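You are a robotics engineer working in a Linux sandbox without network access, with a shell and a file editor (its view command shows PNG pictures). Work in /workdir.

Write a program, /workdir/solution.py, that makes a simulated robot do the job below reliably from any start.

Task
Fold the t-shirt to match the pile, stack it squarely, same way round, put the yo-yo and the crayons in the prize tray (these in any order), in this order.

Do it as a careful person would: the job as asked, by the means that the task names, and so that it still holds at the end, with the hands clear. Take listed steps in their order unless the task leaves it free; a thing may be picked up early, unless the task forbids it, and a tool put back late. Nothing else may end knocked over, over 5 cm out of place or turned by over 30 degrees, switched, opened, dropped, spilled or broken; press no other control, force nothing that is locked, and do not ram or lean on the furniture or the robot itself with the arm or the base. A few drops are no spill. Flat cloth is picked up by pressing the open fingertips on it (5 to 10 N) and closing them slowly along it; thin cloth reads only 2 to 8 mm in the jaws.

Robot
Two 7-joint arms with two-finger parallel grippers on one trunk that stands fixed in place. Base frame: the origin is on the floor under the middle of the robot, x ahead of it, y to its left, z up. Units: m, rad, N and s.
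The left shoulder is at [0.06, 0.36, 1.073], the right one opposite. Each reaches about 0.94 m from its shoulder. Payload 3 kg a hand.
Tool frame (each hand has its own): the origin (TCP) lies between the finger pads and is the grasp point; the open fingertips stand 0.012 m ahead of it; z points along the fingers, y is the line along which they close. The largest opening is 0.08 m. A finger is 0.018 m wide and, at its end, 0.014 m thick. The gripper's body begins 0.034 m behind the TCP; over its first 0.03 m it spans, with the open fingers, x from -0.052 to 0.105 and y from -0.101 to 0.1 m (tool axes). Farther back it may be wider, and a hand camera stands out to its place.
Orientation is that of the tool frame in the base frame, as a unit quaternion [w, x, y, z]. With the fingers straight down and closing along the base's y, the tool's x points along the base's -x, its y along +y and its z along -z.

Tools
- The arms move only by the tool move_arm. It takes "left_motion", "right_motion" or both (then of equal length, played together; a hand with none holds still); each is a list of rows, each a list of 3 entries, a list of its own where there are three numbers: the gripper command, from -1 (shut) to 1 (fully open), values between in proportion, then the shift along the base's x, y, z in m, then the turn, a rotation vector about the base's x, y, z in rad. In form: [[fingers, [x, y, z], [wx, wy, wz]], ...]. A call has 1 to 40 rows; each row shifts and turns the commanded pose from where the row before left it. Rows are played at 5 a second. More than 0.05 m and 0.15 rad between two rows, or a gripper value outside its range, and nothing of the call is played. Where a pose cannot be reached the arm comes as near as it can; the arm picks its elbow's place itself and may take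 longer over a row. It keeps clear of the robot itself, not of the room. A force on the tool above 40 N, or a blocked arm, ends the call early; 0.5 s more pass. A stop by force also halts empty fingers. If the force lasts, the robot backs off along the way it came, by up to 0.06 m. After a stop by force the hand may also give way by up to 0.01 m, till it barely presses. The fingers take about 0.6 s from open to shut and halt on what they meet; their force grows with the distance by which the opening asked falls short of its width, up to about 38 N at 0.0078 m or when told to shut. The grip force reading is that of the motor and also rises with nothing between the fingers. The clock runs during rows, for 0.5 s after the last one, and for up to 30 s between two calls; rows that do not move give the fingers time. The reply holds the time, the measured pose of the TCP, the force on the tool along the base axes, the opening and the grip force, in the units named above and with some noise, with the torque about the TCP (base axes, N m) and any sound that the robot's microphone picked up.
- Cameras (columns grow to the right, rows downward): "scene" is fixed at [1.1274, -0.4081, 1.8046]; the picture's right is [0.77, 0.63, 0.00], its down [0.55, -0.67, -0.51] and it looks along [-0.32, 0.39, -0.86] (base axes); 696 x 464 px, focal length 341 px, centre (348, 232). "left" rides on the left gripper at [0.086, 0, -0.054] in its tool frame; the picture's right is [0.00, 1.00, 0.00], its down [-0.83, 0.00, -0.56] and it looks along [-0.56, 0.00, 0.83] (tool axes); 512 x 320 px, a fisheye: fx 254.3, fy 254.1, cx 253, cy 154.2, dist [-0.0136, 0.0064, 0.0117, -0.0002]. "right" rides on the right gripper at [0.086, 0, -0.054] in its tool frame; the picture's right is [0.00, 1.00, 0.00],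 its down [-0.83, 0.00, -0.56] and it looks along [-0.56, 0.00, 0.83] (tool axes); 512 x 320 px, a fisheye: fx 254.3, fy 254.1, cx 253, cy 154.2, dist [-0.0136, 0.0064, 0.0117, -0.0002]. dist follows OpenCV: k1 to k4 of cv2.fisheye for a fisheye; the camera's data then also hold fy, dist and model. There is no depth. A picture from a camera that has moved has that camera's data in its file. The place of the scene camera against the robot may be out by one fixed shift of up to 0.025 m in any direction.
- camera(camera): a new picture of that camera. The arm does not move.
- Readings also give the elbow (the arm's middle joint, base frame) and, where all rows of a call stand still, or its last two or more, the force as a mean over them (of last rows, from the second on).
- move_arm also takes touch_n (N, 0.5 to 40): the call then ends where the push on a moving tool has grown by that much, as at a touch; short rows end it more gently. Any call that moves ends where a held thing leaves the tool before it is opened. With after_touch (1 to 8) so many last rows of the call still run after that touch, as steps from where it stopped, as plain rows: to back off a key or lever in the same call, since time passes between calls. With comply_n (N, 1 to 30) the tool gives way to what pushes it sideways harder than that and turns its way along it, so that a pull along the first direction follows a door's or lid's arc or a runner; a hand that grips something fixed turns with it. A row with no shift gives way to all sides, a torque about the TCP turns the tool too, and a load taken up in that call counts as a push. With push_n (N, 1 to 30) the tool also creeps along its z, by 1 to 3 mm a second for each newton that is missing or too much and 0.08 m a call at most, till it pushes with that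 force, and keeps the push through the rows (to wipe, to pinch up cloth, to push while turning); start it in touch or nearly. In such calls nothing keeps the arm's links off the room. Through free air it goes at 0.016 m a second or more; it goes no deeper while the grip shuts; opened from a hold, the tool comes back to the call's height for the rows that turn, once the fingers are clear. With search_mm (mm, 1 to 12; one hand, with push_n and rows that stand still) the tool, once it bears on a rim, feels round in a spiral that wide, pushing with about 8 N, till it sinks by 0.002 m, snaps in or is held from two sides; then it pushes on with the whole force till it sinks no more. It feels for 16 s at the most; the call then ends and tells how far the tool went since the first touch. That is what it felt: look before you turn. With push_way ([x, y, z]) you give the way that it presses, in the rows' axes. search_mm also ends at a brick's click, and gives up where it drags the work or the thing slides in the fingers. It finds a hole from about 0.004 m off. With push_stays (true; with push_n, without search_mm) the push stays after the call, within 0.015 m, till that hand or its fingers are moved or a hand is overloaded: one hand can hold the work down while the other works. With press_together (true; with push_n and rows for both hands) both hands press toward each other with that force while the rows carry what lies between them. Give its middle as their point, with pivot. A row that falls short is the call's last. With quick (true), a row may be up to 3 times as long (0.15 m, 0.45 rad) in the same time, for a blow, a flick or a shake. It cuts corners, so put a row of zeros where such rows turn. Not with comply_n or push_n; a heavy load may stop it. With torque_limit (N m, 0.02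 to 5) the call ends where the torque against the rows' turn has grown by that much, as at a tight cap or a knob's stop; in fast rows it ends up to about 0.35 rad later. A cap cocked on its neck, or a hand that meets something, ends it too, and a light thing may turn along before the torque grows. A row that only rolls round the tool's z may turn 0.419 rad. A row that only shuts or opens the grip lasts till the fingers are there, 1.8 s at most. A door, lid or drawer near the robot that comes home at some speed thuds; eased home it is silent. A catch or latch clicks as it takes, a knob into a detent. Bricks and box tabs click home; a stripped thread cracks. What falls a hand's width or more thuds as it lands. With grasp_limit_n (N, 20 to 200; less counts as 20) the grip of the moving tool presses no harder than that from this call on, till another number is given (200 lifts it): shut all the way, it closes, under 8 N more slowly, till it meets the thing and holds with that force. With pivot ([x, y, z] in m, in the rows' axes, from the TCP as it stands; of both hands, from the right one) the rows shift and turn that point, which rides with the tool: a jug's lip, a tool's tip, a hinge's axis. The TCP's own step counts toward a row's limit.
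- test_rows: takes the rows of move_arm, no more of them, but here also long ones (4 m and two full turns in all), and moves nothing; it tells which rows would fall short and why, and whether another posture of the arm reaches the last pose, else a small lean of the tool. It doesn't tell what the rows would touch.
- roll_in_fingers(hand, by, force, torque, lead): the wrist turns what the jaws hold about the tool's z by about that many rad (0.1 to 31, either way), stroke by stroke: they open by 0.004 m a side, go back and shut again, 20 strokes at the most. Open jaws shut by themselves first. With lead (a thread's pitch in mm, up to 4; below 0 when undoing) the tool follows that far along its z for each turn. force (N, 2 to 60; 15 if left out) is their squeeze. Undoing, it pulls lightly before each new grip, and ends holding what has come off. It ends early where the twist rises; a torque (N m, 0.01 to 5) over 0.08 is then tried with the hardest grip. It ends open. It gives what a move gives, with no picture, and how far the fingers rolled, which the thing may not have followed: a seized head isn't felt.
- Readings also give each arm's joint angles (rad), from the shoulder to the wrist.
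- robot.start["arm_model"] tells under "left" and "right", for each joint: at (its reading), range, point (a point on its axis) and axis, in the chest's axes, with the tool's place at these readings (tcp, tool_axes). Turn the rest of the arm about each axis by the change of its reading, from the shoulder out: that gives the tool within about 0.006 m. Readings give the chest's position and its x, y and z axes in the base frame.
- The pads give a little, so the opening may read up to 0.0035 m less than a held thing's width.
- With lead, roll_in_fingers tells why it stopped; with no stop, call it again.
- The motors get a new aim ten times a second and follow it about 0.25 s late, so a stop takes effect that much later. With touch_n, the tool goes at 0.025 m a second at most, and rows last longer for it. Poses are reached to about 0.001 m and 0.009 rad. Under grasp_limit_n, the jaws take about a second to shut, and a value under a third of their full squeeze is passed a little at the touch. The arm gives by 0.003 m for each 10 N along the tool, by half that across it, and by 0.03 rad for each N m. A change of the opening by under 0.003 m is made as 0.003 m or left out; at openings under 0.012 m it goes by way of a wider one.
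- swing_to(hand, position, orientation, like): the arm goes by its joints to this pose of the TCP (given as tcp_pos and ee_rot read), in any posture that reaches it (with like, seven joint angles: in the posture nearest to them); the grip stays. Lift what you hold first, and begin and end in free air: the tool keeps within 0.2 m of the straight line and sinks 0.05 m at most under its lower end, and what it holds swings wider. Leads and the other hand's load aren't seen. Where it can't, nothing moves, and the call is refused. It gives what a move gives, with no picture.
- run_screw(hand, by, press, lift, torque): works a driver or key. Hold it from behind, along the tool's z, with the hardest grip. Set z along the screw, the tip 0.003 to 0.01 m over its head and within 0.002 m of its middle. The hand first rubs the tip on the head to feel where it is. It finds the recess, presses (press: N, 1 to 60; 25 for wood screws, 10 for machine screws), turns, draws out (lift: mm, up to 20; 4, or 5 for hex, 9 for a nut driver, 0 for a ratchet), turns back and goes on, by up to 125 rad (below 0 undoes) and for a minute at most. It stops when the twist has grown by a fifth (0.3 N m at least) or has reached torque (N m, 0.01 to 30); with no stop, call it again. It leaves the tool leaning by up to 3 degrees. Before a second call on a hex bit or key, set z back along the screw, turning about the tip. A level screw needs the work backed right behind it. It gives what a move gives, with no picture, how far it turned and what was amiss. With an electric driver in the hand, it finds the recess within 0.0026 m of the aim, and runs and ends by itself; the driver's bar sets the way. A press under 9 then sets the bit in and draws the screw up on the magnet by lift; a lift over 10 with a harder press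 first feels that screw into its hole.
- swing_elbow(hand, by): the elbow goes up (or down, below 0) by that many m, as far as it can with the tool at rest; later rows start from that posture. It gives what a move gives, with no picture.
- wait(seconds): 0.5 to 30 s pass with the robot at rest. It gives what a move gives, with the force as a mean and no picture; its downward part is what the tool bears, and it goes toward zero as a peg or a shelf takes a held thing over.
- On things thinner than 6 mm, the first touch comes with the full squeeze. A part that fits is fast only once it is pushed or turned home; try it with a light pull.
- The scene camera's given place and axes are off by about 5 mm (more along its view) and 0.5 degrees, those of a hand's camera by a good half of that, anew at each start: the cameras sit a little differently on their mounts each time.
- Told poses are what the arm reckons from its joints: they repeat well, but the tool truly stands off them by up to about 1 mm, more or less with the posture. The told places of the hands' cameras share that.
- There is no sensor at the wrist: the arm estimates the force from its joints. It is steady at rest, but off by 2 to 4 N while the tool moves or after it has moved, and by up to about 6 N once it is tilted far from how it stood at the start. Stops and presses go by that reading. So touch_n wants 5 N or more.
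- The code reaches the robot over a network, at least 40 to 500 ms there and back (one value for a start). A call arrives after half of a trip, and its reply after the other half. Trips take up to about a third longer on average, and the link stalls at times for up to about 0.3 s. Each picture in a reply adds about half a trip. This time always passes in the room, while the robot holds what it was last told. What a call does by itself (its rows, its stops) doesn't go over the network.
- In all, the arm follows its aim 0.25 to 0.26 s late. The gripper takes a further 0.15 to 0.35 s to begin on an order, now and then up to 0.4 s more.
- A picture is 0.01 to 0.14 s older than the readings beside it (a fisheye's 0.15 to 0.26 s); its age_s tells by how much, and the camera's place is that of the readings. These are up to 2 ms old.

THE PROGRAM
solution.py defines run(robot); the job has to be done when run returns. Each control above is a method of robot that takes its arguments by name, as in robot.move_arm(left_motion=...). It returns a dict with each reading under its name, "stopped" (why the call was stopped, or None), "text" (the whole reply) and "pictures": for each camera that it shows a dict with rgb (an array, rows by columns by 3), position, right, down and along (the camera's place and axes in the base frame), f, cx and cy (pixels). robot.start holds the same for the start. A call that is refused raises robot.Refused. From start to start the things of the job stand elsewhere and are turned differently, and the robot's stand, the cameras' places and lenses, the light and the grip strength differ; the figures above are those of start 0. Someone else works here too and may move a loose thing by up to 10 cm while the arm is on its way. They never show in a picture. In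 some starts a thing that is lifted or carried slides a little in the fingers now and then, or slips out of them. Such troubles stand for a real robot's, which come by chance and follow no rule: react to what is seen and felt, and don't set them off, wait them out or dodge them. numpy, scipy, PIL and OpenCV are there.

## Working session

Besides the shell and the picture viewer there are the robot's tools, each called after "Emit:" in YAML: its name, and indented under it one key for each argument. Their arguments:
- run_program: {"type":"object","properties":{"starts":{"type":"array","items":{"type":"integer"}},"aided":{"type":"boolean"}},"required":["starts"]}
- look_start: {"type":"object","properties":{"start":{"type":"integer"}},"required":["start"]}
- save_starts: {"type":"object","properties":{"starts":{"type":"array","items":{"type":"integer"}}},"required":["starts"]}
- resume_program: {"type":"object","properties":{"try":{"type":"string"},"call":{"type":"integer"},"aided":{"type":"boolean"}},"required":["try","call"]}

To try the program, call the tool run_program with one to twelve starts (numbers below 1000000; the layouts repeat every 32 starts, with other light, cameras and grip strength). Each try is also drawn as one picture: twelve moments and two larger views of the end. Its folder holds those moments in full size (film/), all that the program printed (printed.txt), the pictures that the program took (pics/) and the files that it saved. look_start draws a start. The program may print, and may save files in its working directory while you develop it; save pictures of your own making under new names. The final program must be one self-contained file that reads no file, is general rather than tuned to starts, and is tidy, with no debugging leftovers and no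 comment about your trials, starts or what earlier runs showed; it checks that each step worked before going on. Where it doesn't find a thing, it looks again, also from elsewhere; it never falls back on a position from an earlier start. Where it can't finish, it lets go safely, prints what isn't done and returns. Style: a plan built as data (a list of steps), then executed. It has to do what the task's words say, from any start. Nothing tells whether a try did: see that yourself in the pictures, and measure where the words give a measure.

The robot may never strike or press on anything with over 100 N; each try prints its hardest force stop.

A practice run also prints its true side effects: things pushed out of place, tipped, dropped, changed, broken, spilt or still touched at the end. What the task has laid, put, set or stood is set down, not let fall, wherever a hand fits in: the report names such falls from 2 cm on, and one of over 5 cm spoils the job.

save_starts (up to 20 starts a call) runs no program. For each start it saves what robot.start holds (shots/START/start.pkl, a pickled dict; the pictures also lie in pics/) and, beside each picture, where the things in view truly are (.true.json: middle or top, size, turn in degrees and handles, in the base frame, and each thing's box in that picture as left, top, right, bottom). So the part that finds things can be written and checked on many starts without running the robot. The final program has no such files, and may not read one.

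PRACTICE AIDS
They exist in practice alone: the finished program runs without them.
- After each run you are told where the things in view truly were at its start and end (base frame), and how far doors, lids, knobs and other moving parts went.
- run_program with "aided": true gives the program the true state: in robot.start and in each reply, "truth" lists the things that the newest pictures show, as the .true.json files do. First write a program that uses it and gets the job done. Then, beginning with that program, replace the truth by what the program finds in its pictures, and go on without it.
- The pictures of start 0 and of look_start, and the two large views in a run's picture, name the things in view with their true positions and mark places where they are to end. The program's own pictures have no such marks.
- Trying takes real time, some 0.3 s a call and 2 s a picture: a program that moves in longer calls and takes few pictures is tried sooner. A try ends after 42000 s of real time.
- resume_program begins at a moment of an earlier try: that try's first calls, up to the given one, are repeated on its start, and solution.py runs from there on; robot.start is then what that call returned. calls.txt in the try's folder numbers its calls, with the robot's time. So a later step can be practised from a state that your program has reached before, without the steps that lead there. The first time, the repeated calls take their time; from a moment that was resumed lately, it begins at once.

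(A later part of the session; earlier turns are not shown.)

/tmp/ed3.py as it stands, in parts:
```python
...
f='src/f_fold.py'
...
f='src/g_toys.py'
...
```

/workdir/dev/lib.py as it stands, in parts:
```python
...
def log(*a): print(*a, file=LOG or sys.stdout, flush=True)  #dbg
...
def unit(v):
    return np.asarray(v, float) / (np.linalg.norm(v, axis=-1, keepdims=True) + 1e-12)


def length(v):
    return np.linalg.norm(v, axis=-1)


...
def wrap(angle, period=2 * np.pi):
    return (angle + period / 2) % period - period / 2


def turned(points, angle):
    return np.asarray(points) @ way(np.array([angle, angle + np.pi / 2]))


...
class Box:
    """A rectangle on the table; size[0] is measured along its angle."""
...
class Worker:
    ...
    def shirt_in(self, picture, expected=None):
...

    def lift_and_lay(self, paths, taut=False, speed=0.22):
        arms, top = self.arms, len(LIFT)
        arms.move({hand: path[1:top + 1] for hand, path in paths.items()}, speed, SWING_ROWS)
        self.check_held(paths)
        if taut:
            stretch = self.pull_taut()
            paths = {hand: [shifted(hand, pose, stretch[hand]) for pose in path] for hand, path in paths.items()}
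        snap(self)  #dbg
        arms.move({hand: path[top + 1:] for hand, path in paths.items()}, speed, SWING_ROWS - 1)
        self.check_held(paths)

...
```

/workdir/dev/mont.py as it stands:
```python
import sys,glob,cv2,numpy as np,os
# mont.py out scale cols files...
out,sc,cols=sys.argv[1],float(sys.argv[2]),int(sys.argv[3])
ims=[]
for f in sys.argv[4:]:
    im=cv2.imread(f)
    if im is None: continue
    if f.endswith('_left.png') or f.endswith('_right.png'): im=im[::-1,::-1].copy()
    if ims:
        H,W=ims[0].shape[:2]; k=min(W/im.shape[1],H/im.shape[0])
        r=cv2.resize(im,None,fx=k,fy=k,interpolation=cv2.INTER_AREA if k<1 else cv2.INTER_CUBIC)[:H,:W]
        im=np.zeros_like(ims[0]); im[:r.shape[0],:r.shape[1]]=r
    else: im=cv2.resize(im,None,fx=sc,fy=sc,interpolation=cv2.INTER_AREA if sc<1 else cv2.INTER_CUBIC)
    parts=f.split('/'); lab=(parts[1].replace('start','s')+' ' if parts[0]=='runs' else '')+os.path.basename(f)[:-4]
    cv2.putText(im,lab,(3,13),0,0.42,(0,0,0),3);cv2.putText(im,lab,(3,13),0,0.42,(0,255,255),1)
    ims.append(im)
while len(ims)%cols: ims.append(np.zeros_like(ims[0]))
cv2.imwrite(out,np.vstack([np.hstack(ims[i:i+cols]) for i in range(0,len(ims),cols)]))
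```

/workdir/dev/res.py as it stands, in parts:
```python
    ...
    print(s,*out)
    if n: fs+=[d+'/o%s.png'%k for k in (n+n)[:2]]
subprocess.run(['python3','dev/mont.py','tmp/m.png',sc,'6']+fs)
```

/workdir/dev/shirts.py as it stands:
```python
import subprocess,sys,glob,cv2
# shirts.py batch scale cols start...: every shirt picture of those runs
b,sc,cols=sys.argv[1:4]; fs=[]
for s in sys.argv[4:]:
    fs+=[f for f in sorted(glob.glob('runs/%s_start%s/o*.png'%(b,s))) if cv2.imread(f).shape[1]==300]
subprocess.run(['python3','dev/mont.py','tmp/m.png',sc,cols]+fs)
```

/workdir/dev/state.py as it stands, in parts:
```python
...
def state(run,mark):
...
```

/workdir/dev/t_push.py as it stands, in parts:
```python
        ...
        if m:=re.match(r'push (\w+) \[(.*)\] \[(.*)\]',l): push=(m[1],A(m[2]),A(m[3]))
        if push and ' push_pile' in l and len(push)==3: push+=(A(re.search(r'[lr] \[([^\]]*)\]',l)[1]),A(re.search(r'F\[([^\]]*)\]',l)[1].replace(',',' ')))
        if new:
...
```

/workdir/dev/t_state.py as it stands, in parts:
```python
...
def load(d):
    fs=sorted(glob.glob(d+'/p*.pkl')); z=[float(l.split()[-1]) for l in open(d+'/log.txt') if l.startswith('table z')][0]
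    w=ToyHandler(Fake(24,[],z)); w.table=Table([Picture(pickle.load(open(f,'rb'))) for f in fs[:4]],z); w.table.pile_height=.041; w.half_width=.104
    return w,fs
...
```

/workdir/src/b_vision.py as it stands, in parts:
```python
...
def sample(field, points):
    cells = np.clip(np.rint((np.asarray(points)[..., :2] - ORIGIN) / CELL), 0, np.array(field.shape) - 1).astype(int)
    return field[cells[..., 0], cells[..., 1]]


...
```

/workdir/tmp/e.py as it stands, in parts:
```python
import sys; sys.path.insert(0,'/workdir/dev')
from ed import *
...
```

View /workdir/tmp/m.png

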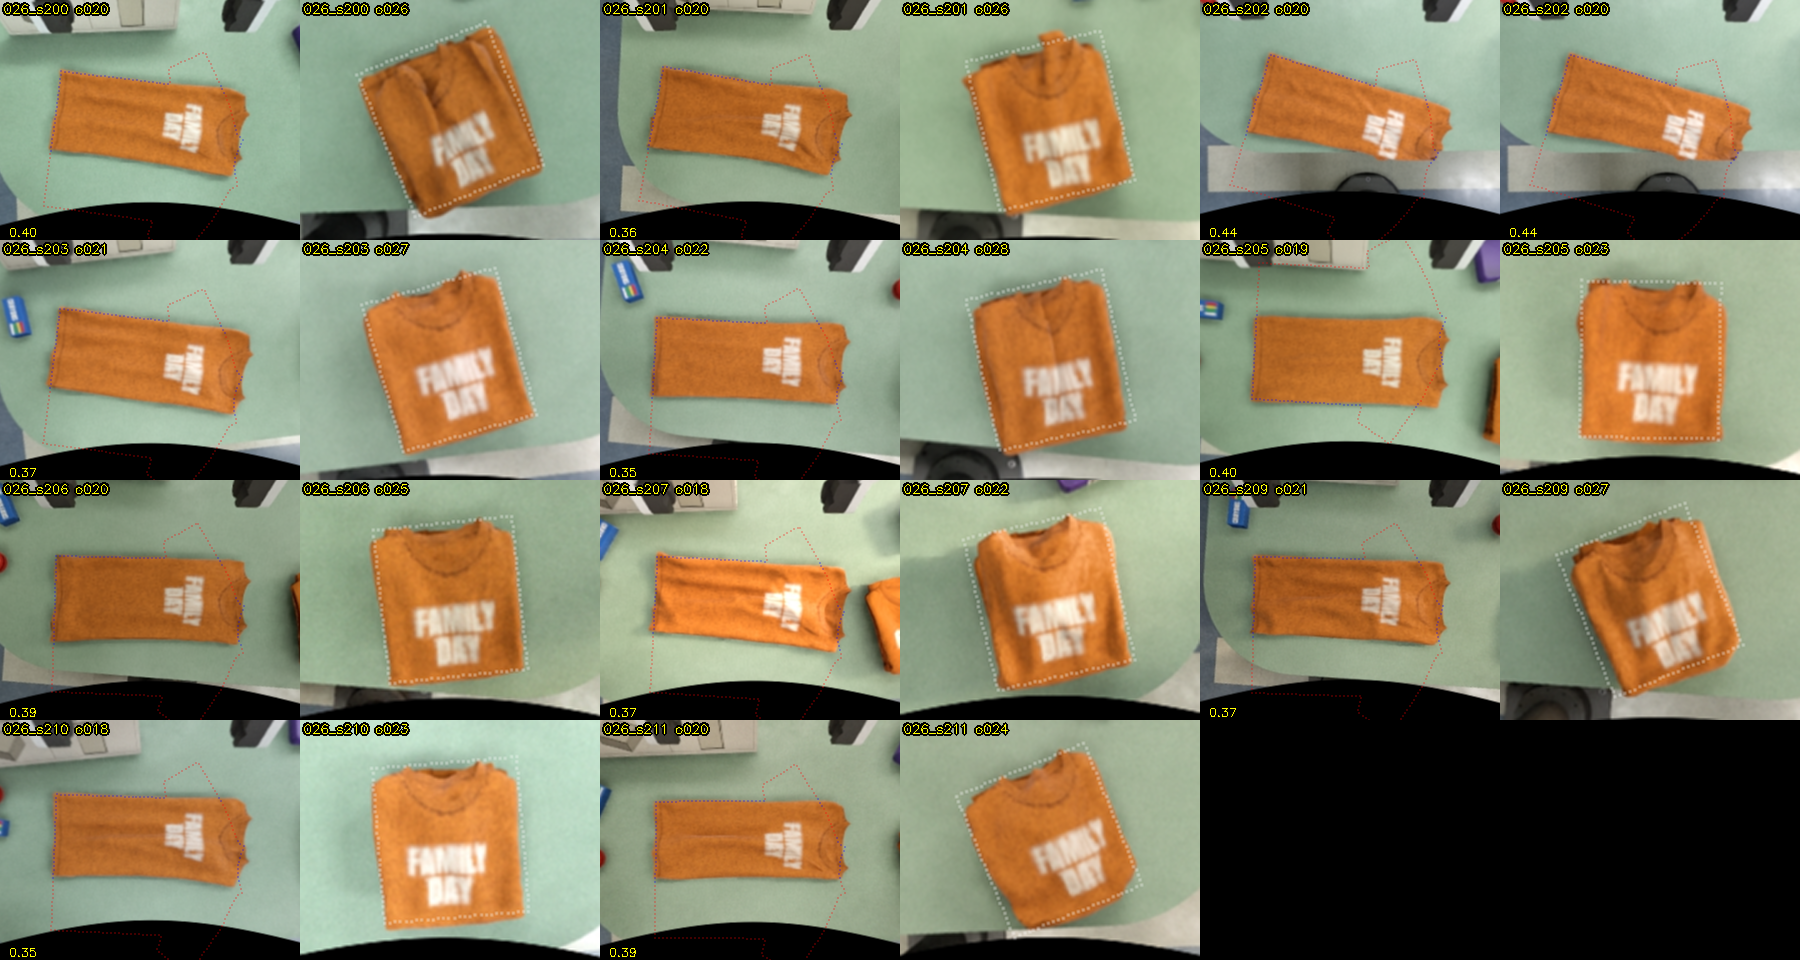

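```bash
cd /workdir
grep -H '^final.*widths' runs/02[456]*/log.txt | sed 's/runs.//; s/_start/ /; s/.log.txt:final \[[^]]*\]//; s/  */ /g; s/out.edge.mid.turn//' | cut -c1-150; ls runs/026_start200 runs/026_start200/film | tr '\n' ' ' | sed 's/[op][0-9][0-9][0-9][^ ]* //g'; fs=""; for s in 200 201 204 206; do n=$(grep -B1 '^final.*widths' runs/026_start$s/log.txt | grep -o 'p[0-9]*_[a-z]*' | head -1); fs="$fs runs/026_start$s/$n.png"; done; python3 - $fs <<'E'
import cv2,sys,numpy as np
cv2.imwrite('/workdir/tmp/m.png',np.hstack([cv2.resize(cv2.imread(f)[::-1,::-1][115:315,165:365],None,fx=2,fy=2,interpolation=2) for f in sys.argv[1:]]))
E
```

```text
024 17 [-0.12 -0.112] [0.12 0.096] size [0.243 0.207]  [ 0.011 0.008 0.005 -0.039] widths [0.178 0.192 0.207]
024 19 [-0.124 -0.115] [0.112 0.119] size [0.238 0.235]  [0.007 0.016 0.006 0.023] widths [0.206 0.225 0.234]
024 20 [-0.121 -0.11 ] [0.115 0.094] size [0.238 0.204]  [ 0.007 0.009 0.01 -0.042] widths [0.173 0.193 0.204]
024 22 [-0.124 -0.095] [0.12 0.122] size [0.246 0.216]  [0.008 0.019 0.003 0.078] widths [0.19 0.203 0.215]
024 24 [-0.134 -0.126] [0.11 0.097] size [0.249 0.223]  [ 0.008 0.021 0.013 -0.064] widths [0.187 0.209 0.223]
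024 25 [-0.125 -0.137] [0.118 0.114] size [0.243 0.25 ]  [ 0.007 0.032 0.004 -0.027] widths [0.214 0.237 0.25 ]
024 30 [-0.126 -0.127] [0.113 0.108] size [0.241 0.234]  [ 0.012 0.023 0.019 -0.04 ] widths [0.194 0.216 0.232]
024 32 [-0.13 -0.115] [0.115 0.095] size [0.242 0.209]  [ 0.009 0.016 0.011 -0.033] widths [0.169 0.195 0.207]
024 49 [-0.128 -0.113] [0.119 0.117] size [0.248 0.229]  [0.004 0.014 0.008 0.069] widths [0.201 0.222 0.228]
024 50 [-0.122 -0.111] [0.122 0.119] size [0.243 0.23 ]  [0.009 0.015 0.007 0.012] widths [0.198 0.217 0.228]
024 56 [-0.129 -0.117] [0.115 0.105] size [0.243 0.223]  [ 0.006 0.014 0.009 -0.013] widths [0.204 0.214 0.222]
024 9 [-0.132 -0.129] [0.112 0.105] size [0.244 0.235]  [ 0.011 0.024 0.013 -0.039] widths [0.208 0.231 0.226]
025 107 [-0.119 -0.119] [0.126 0.098] size [0.248 0.217]  [ 0.009 0.017 0.002 -0.042] widths [0.19 0.204 0.215]
025 16 [-0.123 -0.095] [0.115 0.115] size [0.237 0.21 ]  [0.005 0.012 0.006 0.027] widths [0.185 0.202 0.209]
025 31 [-0.12 -0.102] [0.121 0.105] size [0.24 0.207]  [0.002 0.006 0.005 0.023] widths [0.192 0.204 0.205]
025 33 [-0.13 -0.109] [0.113 0.106] size [0.242 0.216]  [0.006 0.014 0.011 0.015] widths [0.193 0.207 0.213]
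025 4 [-0.125 -0.095] [0.113 0.096] size [0.238 0.191]  [ 0.003 0.009 0.006 -0.018] widths [0.185 0.19 0.187]
025 4 [-0.13 -0.102] [0.114 0.111] size [0.247 0.211]  [0.003 0.015 0.005 0.034] widths [0.191 0.208 0.21 ]
025 46 [-0.131 -0.114] [0.113 0.103] size [0.244 0.216]  [ 0.005 0.014 0.009 -0.003] widths [0.205 0.207 0.214]
025 59 [-0.125 -0.122] [0.119 0.107] size [0.25 0.227]  [ 0.009 0.018 0.003 -0.064] widths [0.196 0.213 0.226]
025 6 [-0.125 -0.107] [0.125 0.102] size [0.248 0.209]  [ 0.005 0.009 0.005 -0.021] widths [0.186 0.201 0.207]
026 200 [-0.126 -0.114] [0.107 0.108] size [0.233 0.222]  [ 0.005 0.011 0.002 -0.006] widths [0.204 0.213 0.222]
026 201 [-0.124 -0.101] [0.129 0.111] size [0.25 0.207]  [0.004 0.014 0.011 0.049] widths [0.195 0.202 0.203]
026 203 [-0.12 -0.1 ] [0.119 0.109] size [0.238 0.209]  [0.005 0.006 0.008 0.021] widths [0.196 0.203 0.209]
026 204 [-0.127 -0.099] [0.113 0.105] size [0.243 0.202]  [ 0.002 0.011 0.009 -0.028] widths [0.192 0.201 0.199]
026 205 [-0.125 -0.112] [0.116 0.109] size [0.243 0.22 ]  [0.009 0.008 0.006 0.026] widths [0.204 0.208 0.219]
026 206 [-0.121 -0.102] [0.114 0.111] size [0.238 0.212]  [0.004 0.007 0.003 0.03 ] widths [0.199 0.205 0.211]
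026 207 [-0.125 -0.108] [0.115 0.101] size [0.242 0.206]  [ 0.005 0.009 0.002 -0.033] widths [0.197 0.198 0.206]
026 209 [-0.132 -0.114] [0.112 0.096] size [0.245 0.209]  [0.008 0.017 0.003 0.006] widths [0.192 0.199 0.208]
026 210 [-0.127 -0.103] [0.11 0.113] size [0.238 0.217]  [0.005 0.011 0.003 0.007] widths [0.205 0.211 0.214]
026 211 [-0.124 -0.106] [0.116 0.105] size [0.238 0.212]  [0.005 0.009 0.02 0.053] widths [0.194 0.207 0.208]
runs/026_start200: calls.txt film film.png log.txt pics printed.txt s011.png s013.png s015.png s017.png s019.png s024.png s027.png s030.png solution.py  runs/026_start200/film: 00_0s.png 01_30s.png 02_78s.png 03_109s.png 04_153s.png 05_187s.png 06_241s.png 07_283s.png 08_387s.png 09_447s.png 10_593s.png 11_646s.png 
```

View /workdir/tmp/m.png

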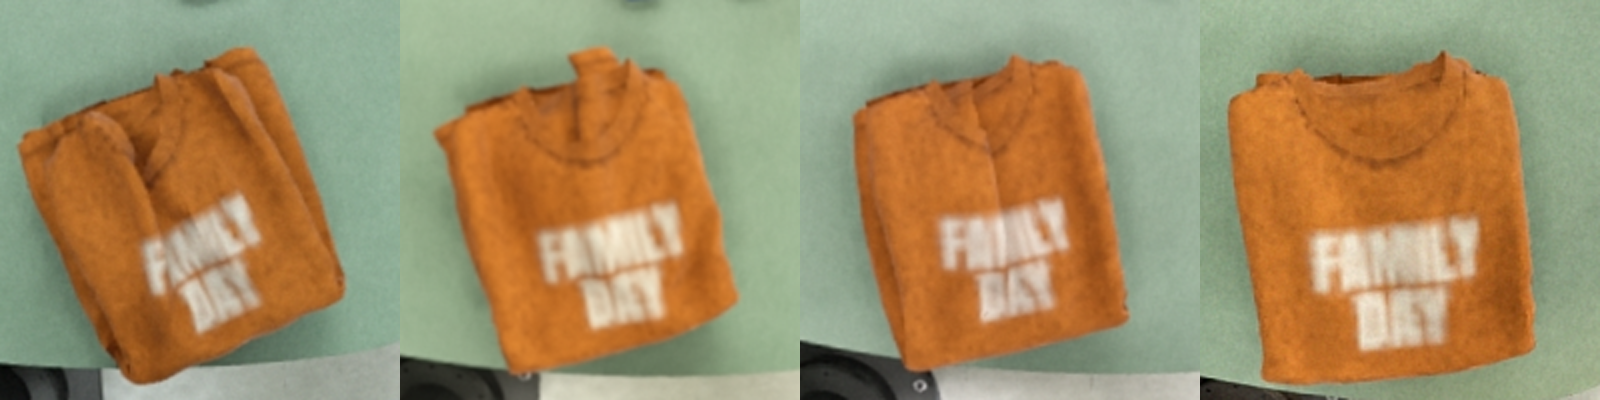

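```bash
cd /workdir; cat > dev/hang.py <<'E'
"""strip just before stacking, the hanging snapshot, and the final close-up"""
import sys,re,glob,pickle
sys.path.insert(0,'/workdir/dev')
from lib import *
rows=[]
for s in sys.argv[2:]:
    d='/workdir/runs/%s_start%s'%(sys.argv[1],s); t=open(d+'/log.txt').read(); i=t.index('STEP fold the shirt in half'); a=re.findall(r'p(\d\d\d)_',t[:i])[-1]; n=int(a)+1
    L=[l for l in t[i:].split('\n') if ' lift_and_l' in l or ' pinch ' in l]; k=[j for j,l in enumerate(L) if 'lift' in l][0]; o=[]
    for l in L[k-1:k+2]:
        P=[np.array(x.split(),float) for x in re.findall(r' [lr] \[([^\]]*)\]',l)]; u=unit((P[1]-P[0])[:2]); F=[np.array(x.split(','),float) for x in re.findall(r'F\[([^\]]*)\]',l)]
        o.append('d%.3f in %.2f %.2f fw %.2f %.2f F%.0f %.0f|'%(length((P[1]-P[0])[:2]),P[0][4:]@u,-P[1][4:]@u,P[0][4:]@turned(u,1.57),P[1][4:]@turned(u,1.57),F[0][:2]@u,-F[1][:2]@u))
    print(s,*o)
    im=cv2.imread(d+'/s%03d.png'%n); f=np.float32(im)+4; m=np.uint8((np.log(f[...,2]/f[...,0])>1.1)&(np.log(f[...,1]**2/f[...,0]/f[...,2])>0)); m[330:]=0; c=np.median(np.argwhere(cv2.erode(m,np.ones((5,5)))),0)
    rows.append(np.vstack([cv2.imread(d+'/o%s.png'%a)[40:200],cv2.resize(cv2.getRectSubPix(im,(150,150),(c[1],c[0]-15)),(300,300),interpolation=2)])); cv2.putText(rows[-1],s,(2,14),0,.5,(0,255,255))
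cv2.imwrite('/workdir/tmp/m.png',np.hstack(rows[:5]))
E
python3 dev/hang.py 026 200 204 201 206 209 203 205 207 210 211; cp tmp/m.png tmp/m1.png; python3 dev/hang.py 025 4 46 31 33 6 107 16 59
```

```text
200 d0.121 in 0.37 0.37 fw 0.15 0.13 F1 1| d0.130 in 0.78 0.77 fw 0.14 0.15 F0 -1| d0.128 in 0.38 0.38 fw 0.15 0.14 F-0 1|
204 d0.108 in 0.38 0.40 fw 0.14 -0.01 F2 1| d0.117 in 0.77 0.80 fw 0.13 0.01 F-1 1| d0.114 in 0.37 0.40 fw 0.15 0.00 F-0 2|
201 d0.113 in 0.40 0.41 fw 0.01 -0.01 F2 -1| d0.122 in 0.80 0.80 fw -0.01 0.01 F-1 2| d0.121 in 0.40 0.40 fw 0.01 -0.01 F1 1|
206 d0.128 in 0.39 0.40 fw -0.00 -0.00 F-2 1| d0.136 in 0.81 0.79 fw -0.00 0.01 F1 2| d0.134 in 0.40 0.41 fw -0.00 0.01 F2 1|
209 d0.116 in 0.39 0.30 fw 0.01 -0.27 F2 2| d0.125 in 0.81 0.69 fw 0.01 -0.28 F-2 1| d0.124 in 0.40 0.30 fw 0.00 -0.26 F1 2|
203 d0.124 in 0.40 0.41 fw 0.01 -0.01 F-0 -1| d0.132 in 0.80 0.80 fw -0.01 0.01 F3 6| d0.131 in 0.40 0.40 fw 0.01 0.00 F3 5|
205 d0.128 in 0.40 0.40 fw 0.01 -0.01 F1 -2| d0.138 in 0.80 0.80 fw 0.00 0.00 F4 3| d0.137 in 0.41 0.41 fw -0.00 -0.04 F4 1|
207 d0.119 in 0.39 0.40 fw 0.01 -0.01 F0 1| d0.127 in 0.80 0.80 fw 0.00 0.00 F1 3| d0.126 in 0.41 0.40 fw 0.00 0.00 F1 2|
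210 d0.117 in 0.39 0.40 fw -0.00 -0.00 F-0 2| d0.124 in 0.81 0.80 fw -0.01 0.01 F-1 0| d0.124 in 0.40 0.40 fw 0.01 -0.00 F2 1|
211 d0.108 in 0.37 0.30 fw -0.13 -0.27 F3 4| d0.115 in 0.73 0.64 fw -0.14 -0.27 F1 3| d0.115 in 0.77 0.70 fw -0.15 -0.27 F2 4|
4 d0.109 in 0.39 0.41 fw 0.01 -0.01 F1 0| d0.115 in 0.80 0.79 fw -0.02 0.02 F1 3| d0.114 in 0.40 0.44 fw -0.00 -0.06 F2 3|[ WARN:0@0.141] global loadsave.cpp:275 findDecoder imread_('/workdir/runs/025_start4/s020.png'): can't open/read file: check file path/integrity
Traceback (most recent call last):
  File "/workdir/dev/hang.py", line 13, in <module>
    im=cv2.imread(d+'/s%03d.png'%n); f=np.float32(im)+4; m=np.uint8((np.log(f[...,2]/f[...,0])>1.1)&(np.log(f[...,1]**2/f[...,0]/f[...,2])>0)); m[330:]=0; c=np.median(np.argwhere(cv2.erode(m,np.ones((5,5)))),0)
                                                                            ~^^^^^^^
IndexError: invalid index to scalar variable.
```

View /workdir/tmp/m1.png

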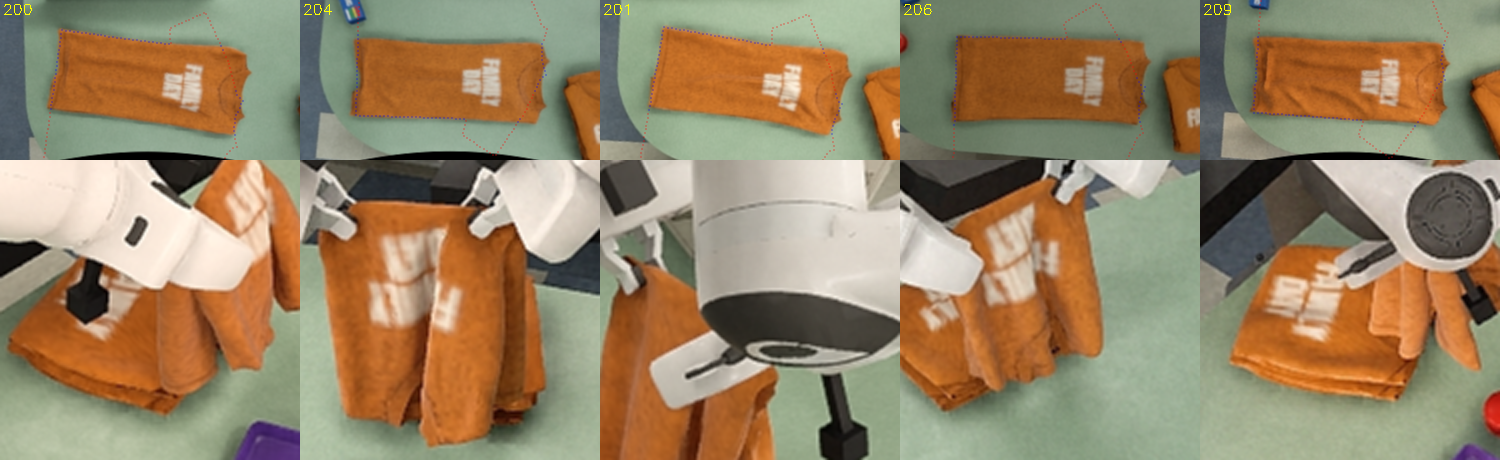

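```bash
cd /workdir; python3 - <<'E'
import numpy as np,re
T={200:[[0.581,-0.503],[0.612,-0.651],[0.568,-0.56],[0.478,-0.606]],201:[[0.601,-0.388],[0.64,-0.483],[0.614,-0.486],[.496,-.482]],203:[[0.661,-0.372],[0.671,-0.467],[0.66,-0.446],[.544,-.444]],204:[[0.61,-0.491],[0.59,-0.58],[0.603,-0.538],[.491,-.515]],205:[[0.586,-0.351],[0.561,-0.459],[0.555,-0.434],[.447,-.4]],206:[[0.622,-0.323],[0.617,-0.415],[0.61,-0.381],[.499,-.382]],207:[[0.561,-0.338],[0.591,-0.366],[0.604,-0.353],[.493,-.376]],209:[[0.615,-0.624],[0.549,-0.691],[0.586,-0.672],[.471,-.647]],210:[[0.646,-0.343],[0.65,-0.422],[0.641,-0.391],[.531,-.385]],211:[[0.548,-0.477],[0.538,-0.49],[0.581,-0.5],[.459,-.524]]}
for s,p in T.items():
    t=open('runs/026_start%d/log.txt'%s).read(); a=float(re.search(r'^pile Box.*float64\((\S+)\)\)',t,re.M)[1]); m=re.findall(r'^final (\[[^\]]*\]) (\S+) size',t,re.M); a+=float(m[-1][1]) if m else 0
    p=np.array(p); R=np.array([[np.cos(a),-np.sin(a)],[np.sin(a),np.cos(a)]]); print(s,np.round((p[:3]-p[3])@R,3).tolist(),[(x,round(float(y),2)) for x,y in m])
E
for s in 201 205 209; do echo == $s; grep -A400 -m1 'STEP put the crayons' runs/026_start$s/log.txt | grep '^carry\|found\|^plan\|trouble\| carry .*stopped' | sed 's/np.float64//g; s/array//g; s/q\[[^]]*\]//; s/  */ /g; s/\(^plan ((0\.[0-9][0-9][0-9]\).*/\1/' | cut -c1-150 | head -16 | tail -12; done; fs=""; for s in 200 201 205 207 209 211 203 204 206 210; do fs="$fs $(ls runs/026_start$s/o*.png | tail -3 | head -1)"; done;  python3 dev/mont.py tmp/m.png 1.6 5 $fs
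```

```text
200 [[0.122, 0.08], [0.122, -0.071], [0.097, 0.027]] [('[0.006 0.006]', -0.11)]
201 [[0.115, 0.082], [0.143, -0.017], [0.117, -0.017]] [('[-0.002  0.008]', -0.05)]
203 [[0.118, 0.07], [0.127, -0.025], [0.116, -0.004]] [('[-0.025  0.002]', 0.06)]
204 [[0.111, 0.049], [0.111, -0.043], [0.114, 0.001]] [('[-0.015  0.005]', 0.03)]
205 [[0.126, 0.077], [0.124, -0.034], [0.113, -0.011]] [('[-0.007 -0.001]', -0.01)]
206 [[0.125, 0.054], [0.117, -0.038], [0.111, -0.003]] [('[-0.01   0.004]', -0.02)]
207 [[0.075, 0.021], [0.098, -0.013], [0.113, -0.003]] []
209 [[0.138, 0.047], [0.084, -0.03], [0.118, -0.006]] [('[0.002 0.001]', -0.06)]
210 [[0.114, 0.044], [0.12, -0.035], [0.11, -0.004]] [('[-0.001  0.012]', -0.02)]
211 [[0.099, 0.017], [0.086, 0.008], [0.123, -0.015]] [('[-0.011 -0.003]', -0.02)]
== 201
 found tray Box(centre=([ 0.8 , -0.555]), size=([0.171, 0.121]), angle=(1.9655874546879324))
 found crayons Box(centre=([ 0.804, -0.557]), size=([0.096, 0.042]), angle=(2.6387494902631357))
 found tray Box(centre=([ 0.8 , -0.555]), size=([0.171, 0.121]), angle=(1.9655874546879324))
 found yo-yo Box(centre=([ 0.681, -0.654]), size=([0.048, 0.048]), angle=(1.5707963267948966))
plan ((0.012
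carry yo-yo right [ 0.681 -0.654 0.762 1.571 -0. -0. ] [ 0.68 -0.2 0.762 1.585 0. -0. ]
155 carry t=462.3 r=4505 r [ 0.681 -0.2 0.762 1.585 -0.004 0.001] F[1.3, 0.7, -1.4] w52.9 stopped in row 19 (right hand): the force on the tool change
 found tray Box(centre=([ 0.8 , -0.555]), size=([0.171, 0.121]), angle=(1.9655874546879324))
 found yo-yo Box(centre=([ 0.68 , -0.201]), size=([0.05 , 0.047]), angle=(3.141592653589793))
plan ((0.069
carry yo-yo right [ 0.68 -0.201 0.762 1.047 -0. -0. ] [ 0.785 -0.5 0.766 1.878 0. -0. ]
167 carry t=492.5 r=4538 r [ 0.785 -0.5 0.786 1.882 -0.002 0.004] F[0.8, -0.4, 1.5] w54.0 stopped in row 11 (right hand): the force on the tool change
== 205
 found tray Box(centre=([ 0.833, -0.358]), size=([0.174, 0.125]), angle=(1.727398188374826))
 found crayons Box(centre=([ 0.623, -0.164]), size=([0.094, 0.042]), angle=(1.5120406015611325))
plan ((0.001
carry crayons right [ 0.623 -0.164 0.759 1.512 -0. -0. ] [ 0.835 -0.36 0.763 1.538 -0. -0. ]
 found tray Box(centre=([ 0.834, -0.359]), size=([0.175, 0.125]), angle=(1.7251150936618147))
 found crayons Box(centre=([ 0.84 , -0.361]), size=([0.094, 0.044]), angle=(1.5232132281242874))
 found tray Box(centre=([ 0.833, -0.359]), size=([0.174, 0.125]), angle=(1.7234456578429849))
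 found yo-yo Box(centre=([0.56 , 0.438]), size=([0.05, 0.05]), angle=(1.5707963267948966))
plan ((0.006
carry yo-yo left [ 0.56 0.438 0.759 -0.524 -0. 0. ] [ 0.62 -0.16 0.759 -0.579 -0. 0. ]
 found tray Box(centre=([ 0.834, -0.358]), size=([0.174, 0.125]), angle=(1.7218116753561667))
 found yo-yo Box(centre=([ 0.622, -0.164]), size=([0.05 , 0.048]), angle=(3.141592653589793))
== 209
 found tray Box(centre=([ 0.765, -0.592]), size=([0.173, 0.122]), angle=(1.5220543535759394))
 found crayons Box(centre=([ 0.517, -0.265]), size=([0.093, 0.041]), angle=(3.0244838730790846))
plan ((0.006
carry crayons right [ 0.517 -0.265 0.762 -0.117 -0. 0. ] [ 0.765 -0.6 0.766 -1.033 -0. 0. ]
trouble the crayons is not between the fingers
 found tray Box(centre=([ 0.765, -0.592]), size=([0.172, 0.122]), angle=(1.5208379547480457))
 found crayons Box(centre=([ 0.549, -0.352]), size=([0.093, 0.045]), angle=(3.0509327911290978))
 found crayons Box(centre=([ 0.549, -0.353]), size=([0.093, 0.042]), angle=(3.0419239829516322))
plan ((0.005
carry crayons right [ 0.549 -0.353 0.762 -0.1 -0. 0. ] [ 0.765 -0.6 0.766 -1.032 -0. 0. ]
 found tray Box(centre=([ 0.766, -0.592]), size=([0.173, 0.123]), angle=(1.5208379547480457))
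 found crayons Box(centre=([ 0.768, -0.605]), size=([0.095, 0.043]), angle=(2.111215794285704))
```

View /workdir/tmp/m.png

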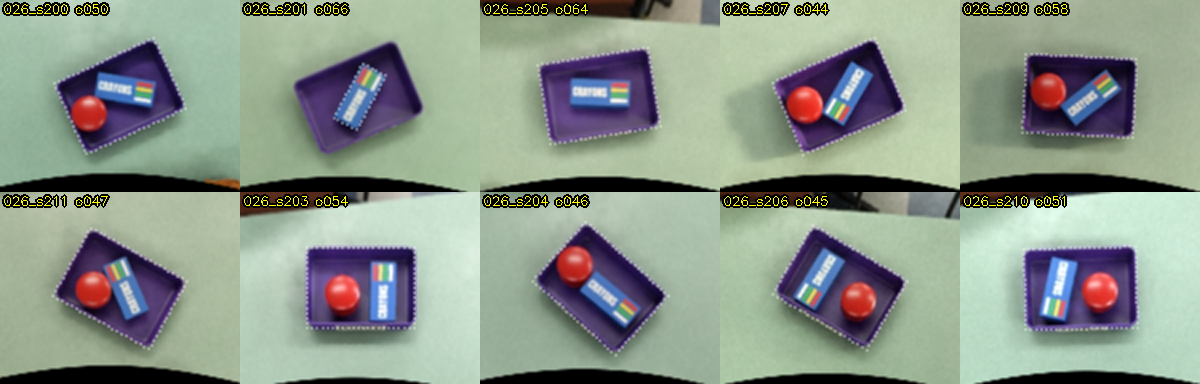

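```bash
cd /workdir; cat > /tmp/c.py <<'E'
import sys,glob,re,pickle
sys.path.insert(0,'/workdir/dev')
from lib import *
E=[]
for d in sorted(glob.glob('/workdir/runs/02[345]_*')):
    t=open(d+'/log.txt').read()
    for n,c in re.findall(r'(p\d\d\d_\w+)[^\n]*\n   found tray Box\(centre=array\(\[([^\]]*)\]',t)[:1]:
        p=pickle.load(open(f'{d}/{n}.pkl','rb')); T=[x for x in p['truth'] if 'tray' in x['name']]
        if T: c0=np.array(T[0].get('centre',T[0].get('top'))[:2]); E.append(np.array(c.split(','),float)-c0)
E=np.array(E); print(np.round(E.T*1e3),E.mean(0),E.std(0))
E
python3 /tmp/c.py; grep -v '^ *[0-9]* \(travel\|look\|pinch\|lift_and\|let_go\|p[0-9]\|fold_under\|pull\|carry\|feel\|touch\|picture\|untw\)' runs/026_start202/log.txt | cut -c1-150 | sed 's/np.float64//g; s/array//g' | grep -v 'survey\|found\|every row' | sed -n 5,48p; python3 dev/shirts.py 026 .8 6 202
```

```text
[[ 1.  0. -1.  2. -3.  4.  2. -2.  2.  2.  0. -1. -2.  2. -2. -3.  4.  3. -1. -1.  5. -1.  1. -1.  0. -1. -3.]
 [ 1. -4. -1. -4. -4.  1. -2. -2. -1.  0. -4.  0. -1. -4. -4. -1.  1. -1. -2. -1. -5.  1.  1. -2.  3. -5.  2.]] [ 0.    -0.001] [0.002 0.002]
pile Box(centre=([ 0.716, -0.421]), size=([0.232, 0.208]), angle=(0.0))
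berth Box(centre=([ 0.656, -0.241]), size=([0.232, 0.208]), angle=(0.44999999999999996))
STEP move the toys out of the way
park crayons Box(centre=([0.633, 0.08 ]), size=([0.473, 0.528]), angle=(4.612978683896268)) None
park yo-yo Box(centre=([0.633, 0.08 ]), size=([0.473, 0.528]), angle=(4.612978683896268)) ((0.12306489920373835), 'left'
carry yo-yo left [ 0.925  0.209  0.752 -3.142  0.7   -0.   ] [ 0.868  0.461  0.752 -3.214  0.698 -0.05 ]
   between 196 0
park crayons Box(centre=([0.633, 0.08 ]), size=([0.473, 0.528]), angle=(4.612978683896268)) None
STEP lay the shirt flat
   flat? False -0.11880274009974856 0.0 0.20930232558139536 [(0.43902439024390244), (0.0)]
draw_out left [0.573 0.326] 0.0022931146998095924 [ 0.685 -0.075] 4.762978683896268
   path cost [((0.25), 0.25)]
spread 0.5019680749258819 0.029324353577025168 [0.865 0.   ] 0.050589703511578765
   path cost [((0.9), 0.22, 0.68)]
   taut [(0.0342), (0.0343)]
   flat? True -0.1739496644367221 0.0 1.0 [(1.0), (1.0)]
plan_lay ('right', 'left') 0.23101869855717402 [ 0.595 -0.135] -1.6702066232833186 [-0.995  0.099]
DO plan_flat
   path cost [((0.48), 0.05, 0.29)]
   taut [(0.0207), (0.0216)]
   flat? True 0.16618969363784442 1.0 0.9534883720930233 [(1.0), (0.0)]
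STEP fold its sides under
fold_under 1 True 0.01004013064277684 [-0.046  0.104 -0.454  0.094]
   path cost [((0.12), 0.09, 0.02)]
   excess -0.024183315094566605
fold_under -1 False 0.0 [-0.045 -0.092 -0.451 -0.103]
   path cost [((0.11), 0.09, 0.02)]
STEP see that they are even
   strip Box(centre=([0.582, 0.12 ]), size=([0.488, 0.204]), angle=(-1.871230839017218)) widths [(0.198), (0.1
trouble the shirt has lost its shape
STEP lay the shirt flat
   flat? False 0.2034087755319525 0.6744186046511628 0.3953488372093023 [(0.024390243902439025), (0.0)]
draw_out right [ 0.502 -0.08 ] 0.059150435928068956 [ 0.895 -0.285] 5.362978683896268
   path cost [((0.42), 0.42)]
   flat? False 0.03735161271394638 0.5348837209302325 0.0 [(0.0), (0.0)]
draw_out right [ 0.613 -0.038] 0.05621299708613568 [ 0.895 -0.285] 5.362978683896268
   path cost [((0.36), 0.36)]
spread 0.48217268758389803 0.02367844315093484 [0.865 0.   ] 0.050589703511578765
   path cost [((0.74), 0.23, 0.51)]
   taut [(0.034), (0.0336)]
   flat? False -0.1882779208162385 0.0 0.46511627906976744 [(0.0), (0.0)]
draw_out left [0.897 0.21 ] 0.0050656139972054875 [ 0.67 -0.12] 4.762978683896268
   path cost []
trouble the cloth is out of reach
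```

View /workdir/tmp/m.png

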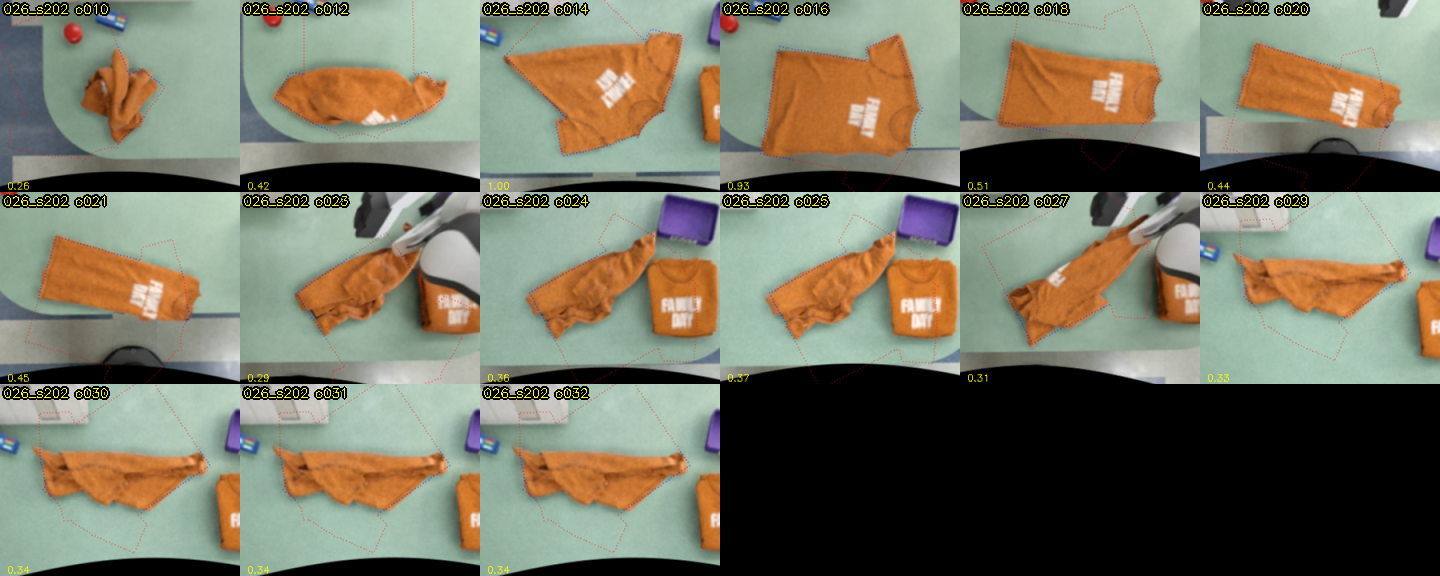

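Emit:
save_starts:
  starts: [300,301,302,303,304,305,306,307,308,309,310,311,312,313,314,315,316,317,318,319]

```text
shots/300: start.pkl, pics/000_scene.true.json, pics/000_right.true.json, pics/000_left.true.json
shots/301: start.pkl, pics/000_scene.true.json, pics/000_right.true.json, pics/000_left.true.json
shots/302: start.pkl, pics/000_scene.true.json, pics/000_right.true.json, pics/000_left.true.json
shots/303: start.pkl, pics/000_scene.true.json, pics/000_right.true.json, pics/000_left.true.json
shots/304: start.pkl, pics/000_scene.true.json, pics/000_right.true.json, pics/000_left.true.json
shots/305: start.pkl, pics/000_scene.true.json, pics/000_right.true.json, pics/000_left.true.json
shots/306: start.pkl, pics/000_scene.true.json, pics/000_right.true.json, pics/000_left.true.json
shots/307: start.pkl, pics/000_scene.true.json, pics/000_right.true.json, pics/000_left.true.json
shots/308: start.pkl, pics/000_scene.true.json, pics/000_right.true.json, pics/000_left.true.json
shots/309: start.pkl, pics/000_scene.true.json, pics/000_right.true.json, pics/000_left.true.json
shots/310: start.pkl, pics/000_scene.true.json, pics/000_right.true.json, pics/000_left.true.json
shots/311: start.pkl, pics/000_scene.true.json, pics/000_right.true.json, pics/000_left.true.json
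shots/312: start.pkl, pics/000_scene.true.json, pics/000_right.true.json, pics/000_left.true.json
shots/313: start.pkl, pics/000_scene.true.json, pics/000_right.true.json, pics/000_left.true.json
shots/314: start.pkl, pics/000_scene.true.json, pics/000_right.true.json, pics/000_left.true.json
shots/315: start.pkl, pics/000_scene.true.json, pics/000_right.true.json, pics/000_left.true.json
shots/316: start.pkl, pics/000_scene.true.json, pics/000_right.true.json, pics/000_left.true.json
shots/317: start.pkl, pics/000_scene.true.json, pics/000_right.true.json, pics/000_left.true.json
shots/318: start.pkl, pics/000_scene.true.json, pics/000_right.true.json, pics/000_left.true.json
shots/319: start.pkl, pics/000_scene.true.json, pics/000_right.true.json, pics/000_left.true.json
```

```bash
cd /workdir; cat dev/truths.py; cat > /tmp/d.py <<'E'
import sys; sys.path.insert(0,'/workdir/dev')
from state import *
for s in (200,201,202,203,204,205,206,207,209,210,211):
    run='026_start%d'%s; job=state(run,'STEP fold its'); t=open('/workdir/runs/'+run+'/log.txt').read(); t=t[:t.index('STEP fold its')]
    m=re.findall(r'plan_lay \S+ \S+ (\S+) \[([^\]]*)\] (\S+)',t)[-1]; neck=np.array(m[1].split(),float); a=float(m[2])
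    sh=job.shirt_in(job.P(job.last)); o=turned(sh.outline-neck,-a); e=sample(job.table.from_edge,sh.outline)
    print(s,'misfit %.2f'%float(m[0]),'neck err',turned(sh.neck-neck,-a),round(wrap(sh.angle-a),2),'held edge',np.array([o[abs(o[:,0]-x)<.02,1].min() for x in (-.06,-.25,-.44)]),'to edge',np.array([e[abs(o[:,0]-x)<.04].min() for x in (-.06,-.25,-.44)]),t.count('DO '),t.count('draw_out'))
E
python3 /tmp/d.py
```

```text
import json,pickle,sys,numpy as np
def truth(i):
    T={}
    for c in ('scene','left','right'):
        for t in json.load(open(f'shots/{i}/pics/000_{c}.true.json'))['things']:
            n=t['name']
            if n.startswith('folded'):
                if n in T and T[n]['centre'][2]>t['centre'][2]: continue
            T[n]=t
    return T
if __name__=='__main__':
  for i in map(int,sys.argv[1:]):
    T=truth(i)
    s=T['orange t-shirt']; c=np.array(s['centre']); n=np.array(s['neck'])-c
    def f(k):
        if k not in T: return '-'
        t=T[k]; p=t.get('centre',t.get('top'))
        return '(%.2f %.2f %d)'%(p[0],p[1],t['yaw'])
    oc=np.array(s['own_corners'])-c
    print(i,i%32,'shirt',c,int(np.degrees(np.arctan2(n[1],n[0]))),np.round(np.linalg.norm(oc,axis=1),2),'yo',f('yo-yo'),'cr',f('crayons'),'tray',f('tray'),'pile',f('folded orange t-shirt'),json.load(open(f'shots/{i}/pics/000_scene.json'))['position'])
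200 misfit 0.01 neck err [ 0.    -0.007] -0.04 held edge [-0.128 -0.155 -0.164] to edge [0.117 0.12  0.118] 1 1
201 misfit 0.01 neck err [-0.01  -0.026] -0.1 held edge [-0.133 -0.135 -0.159] to edge [0.075 0.088 0.024] 1 1
202 misfit 0.23 neck err [-0.012 -0.025] -0.07 held edge [-0.121 -0.139 -0.165] to edge [-0.015 -0.007 -0.012] 1 1
203 misfit 0.01 neck err [0.011 0.011] 0.01 held edge [-0.12  -0.146 -0.18 ] to edge [0.057 0.094 0.072] 1 1
204 misfit 0.06 neck err [0.017 0.002] 0.03 held edge [-0.122 -0.147 -0.185] to edge [0.095 0.065 0.023] 1 1
205 misfit 0.00 neck err [0.008 0.003] -0.01 held edge [-0.126 -0.15  -0.165] to edge [0.147 0.125 0.11 ] 1 1
206 misfit 0.00 neck err [0.022 0.012] 0.05 held edge [-0.125 -0.168 -0.188] to edge [0.074 0.03  0.012] 1 1
207 misfit 0.01 neck err [0.01  0.007] -0.01 held edge [-0.12 -0.14 -0.16] to edge [0.107 0.12  0.125] 1 1
209 misfit 0.04 neck err [ 0.015 -0.001] 0.01 held edge [-0.128 -0.154 -0.175] to edge [0.08  0.052 0.032] 1 1
210 misfit 0.01 neck err [-0.001 -0.004] -0.02 held edge [-0.137 -0.152 -0.167] to edge [0.135 0.145 0.15 ] 1 1
211 misfit 0.00 neck err [ 0.009 -0.013] -0.05 held edge [-0.12  -0.141 -0.168] to edge [0.15  0.127 0.102] 1 1
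```

Emit:
save_starts:
  starts: [320,321,322,323,324,325,326,327,328,329,330,331,332,333,334,335,336,337,202,208]

```text
shots/320: start.pkl, pics/000_scene.true.json, pics/000_right.true.json, pics/000_left.true.json
shots/321: start.pkl, pics/000_scene.true.json, pics/000_right.true.json, pics/000_left.true.json
shots/322: start.pkl, pics/000_scene.true.json, pics/000_right.true.json, pics/000_left.true.json
shots/323: start.pkl, pics/000_scene.true.json, pics/000_right.true.json, pics/000_left.true.json
shots/324: start.pkl, pics/000_scene.true.json, pics/000_right.true.json, pics/000_left.true.json
shots/325: start.pkl, pics/000_scene.true.json, pics/000_right.true.json, pics/000_left.true.json
shots/326: start.pkl, pics/000_scene.true.json, pics/000_right.true.json, pics/000_left.true.json
shots/327: start.pkl, pics/000_scene.true.json, pics/000_right.true.json, pics/000_left.true.json
shots/328: start.pkl, pics/000_scene.true.json, pics/000_right.true.json, pics/000_left.true.json
shots/329: start.pkl, pics/000_scene.true.json, pics/000_right.true.json, pics/000_left.true.json
shots/330: start.pkl, pics/000_scene.true.json, pics/000_right.true.json, pics/000_left.true.json
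shots/331: start.pkl, pics/000_scene.true.json, pics/000_right.true.json, pics/000_left.true.json
shots/332: start.pkl, pics/000_scene.true.json, pics/000_right.true.json, pics/000_left.true.json
shots/333: start.pkl, pics/000_scene.true.json, pics/000_right.true.json, pics/000_left.true.json
shots/334: start.pkl, pics/000_scene.true.json, pics/000_right.true.json, pics/000_left.true.json
shots/335: start.pkl, pics/000_scene.true.json, pics/000_right.true.json, pics/000_left.true.json
shots/336: start.pkl, pics/000_scene.true.json, pics/000_right.true.json, pics/000_left.true.json
shots/337: start.pkl, pics/000_scene.true.json, pics/000_right.true.json, pics/000_left.true.json
shots/202: start.pkl, pics/000_scene.true.json, pics/000_right.true.json, pics/000_left.true.json
shots/208: start.pkl, pics/000_scene.true.json, pics/000_right.true.json, pics/000_left.true.json
```

Emit:
save_starts:
  starts: [338,339,340,341,342,343,344,345,346,347,348,349,350,351,352,353,354,355,356,357]

```text
shots/338: start.pkl, pics/000_scene.true.json, pics/000_right.true.json, pics/000_left.true.json
shots/339: start.pkl, pics/000_scene.true.json, pics/000_right.true.json, pics/000_left.true.json
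shots/340: start.pkl, pics/000_scene.true.json, pics/000_right.true.json, pics/000_left.true.json
shots/341: start.pkl, pics/000_scene.true.json, pics/000_right.true.json, pics/000_left.true.json
shots/342: start.pkl, pics/000_scene.true.json, pics/000_right.true.json, pics/000_left.true.json
shots/343: start.pkl, pics/000_scene.true.json, pics/000_right.true.json, pics/000_left.true.json
shots/344: start.pkl, pics/000_scene.true.json, pics/000_right.true.json, pics/000_left.true.json
shots/345: start.pkl, pics/000_scene.true.json, pics/000_right.true.json, pics/000_left.true.json
shots/346: start.pkl, pics/000_scene.true.json, pics/000_right.true.json, pics/000_left.true.json
shots/347: start.pkl, pics/000_scene.true.json, pics/000_right.true.json, pics/000_left.true.json
shots/348: start.pkl, pics/000_scene.true.json, pics/000_right.true.json, pics/000_left.true.json
shots/349: start.pkl, pics/000_scene.true.json, pics/000_right.true.json, pics/000_left.true.json
shots/350: start.pkl, pics/000_scene.true.json, pics/000_right.true.json, pics/000_left.true.json
shots/351: start.pkl, pics/000_scene.true.json, pics/000_right.true.json, pics/000_left.true.json
shots/352: start.pkl, pics/000_scene.true.json, pics/000_right.true.json, pics/000_left.true.json
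shots/353: start.pkl, pics/000_scene.true.json, pics/000_right.true.json, pics/000_left.true.json
shots/354: start.pkl, pics/000_scene.true.json, pics/000_right.true.json, pics/000_left.true.json
shots/355: start.pkl, pics/000_scene.true.json, pics/000_right.true.json, pics/000_left.true.json
shots/356: start.pkl, pics/000_scene.true.json, pics/000_right.true.json, pics/000_left.true.json
shots/357: start.pkl, pics/000_scene.true.json, pics/000_right.true.json, pics/000_left.true.json
```

Emit:
save_starts:
  starts: [358,359,360,361,362,363,364,365,366,367,368,369,370,371,372,373,374,375,376,377]

```text
shots/358: start.pkl, pics/000_scene.true.json, pics/000_right.true.json, pics/000_left.true.json
shots/359: start.pkl, pics/000_scene.true.json, pics/000_right.true.json, pics/000_left.true.json
shots/360: start.pkl, pics/000_scene.true.json, pics/000_right.true.json, pics/000_left.true.json
shots/361: start.pkl, pics/000_scene.true.json, pics/000_right.true.json, pics/000_left.true.json
shots/362: start.pkl, pics/000_scene.true.json, pics/000_right.true.json, pics/000_left.true.json
shots/363: start.pkl, pics/000_scene.true.json, pics/000_right.true.json, pics/000_left.true.json
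shots/364: start.pkl, pics/000_scene.true.json, pics/000_right.true.json, pics/000_left.true.json
shots/365: start.pkl, pics/000_scene.true.json, pics/000_right.true.json, pics/000_left.true.json
shots/366: start.pkl, pics/000_scene.true.json, pics/000_right.true.json, pics/000_left.true.json
shots/367: start.pkl, pics/000_scene.true.json, pics/000_right.true.json, pics/000_left.true.json
shots/368: start.pkl, pics/000_scene.true.json, pics/000_right.true.json, pics/000_left.true.json
shots/369: start.pkl, pics/000_scene.true.json, pics/000_right.true.json, pics/000_left.true.json
shots/370: start.pkl, pics/000_scene.true.json, pics/000_right.true.json, pics/000_left.true.json
shots/371: start.pkl, pics/000_scene.true.json, pics/000_right.true.json, pics/000_left.true.json
shots/372: start.pkl, pics/000_scene.true.json, pics/000_right.true.json, pics/000_left.true.json
shots/373: start.pkl, pics/000_scene.true.json, pics/000_right.true.json, pics/000_left.true.json
shots/374: start.pkl, pics/000_scene.true.json, pics/000_right.true.json, pics/000_left.true.json
shots/375: start.pkl, pics/000_scene.true.json, pics/000_right.true.json, pics/000_left.true.json
shots/376: start.pkl, pics/000_scene.true.json, pics/000_right.true.json, pics/000_left.true.json
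shots/377: start.pkl, pics/000_scene.true.json, pics/000_right.true.json, pics/000_left.true.json
```

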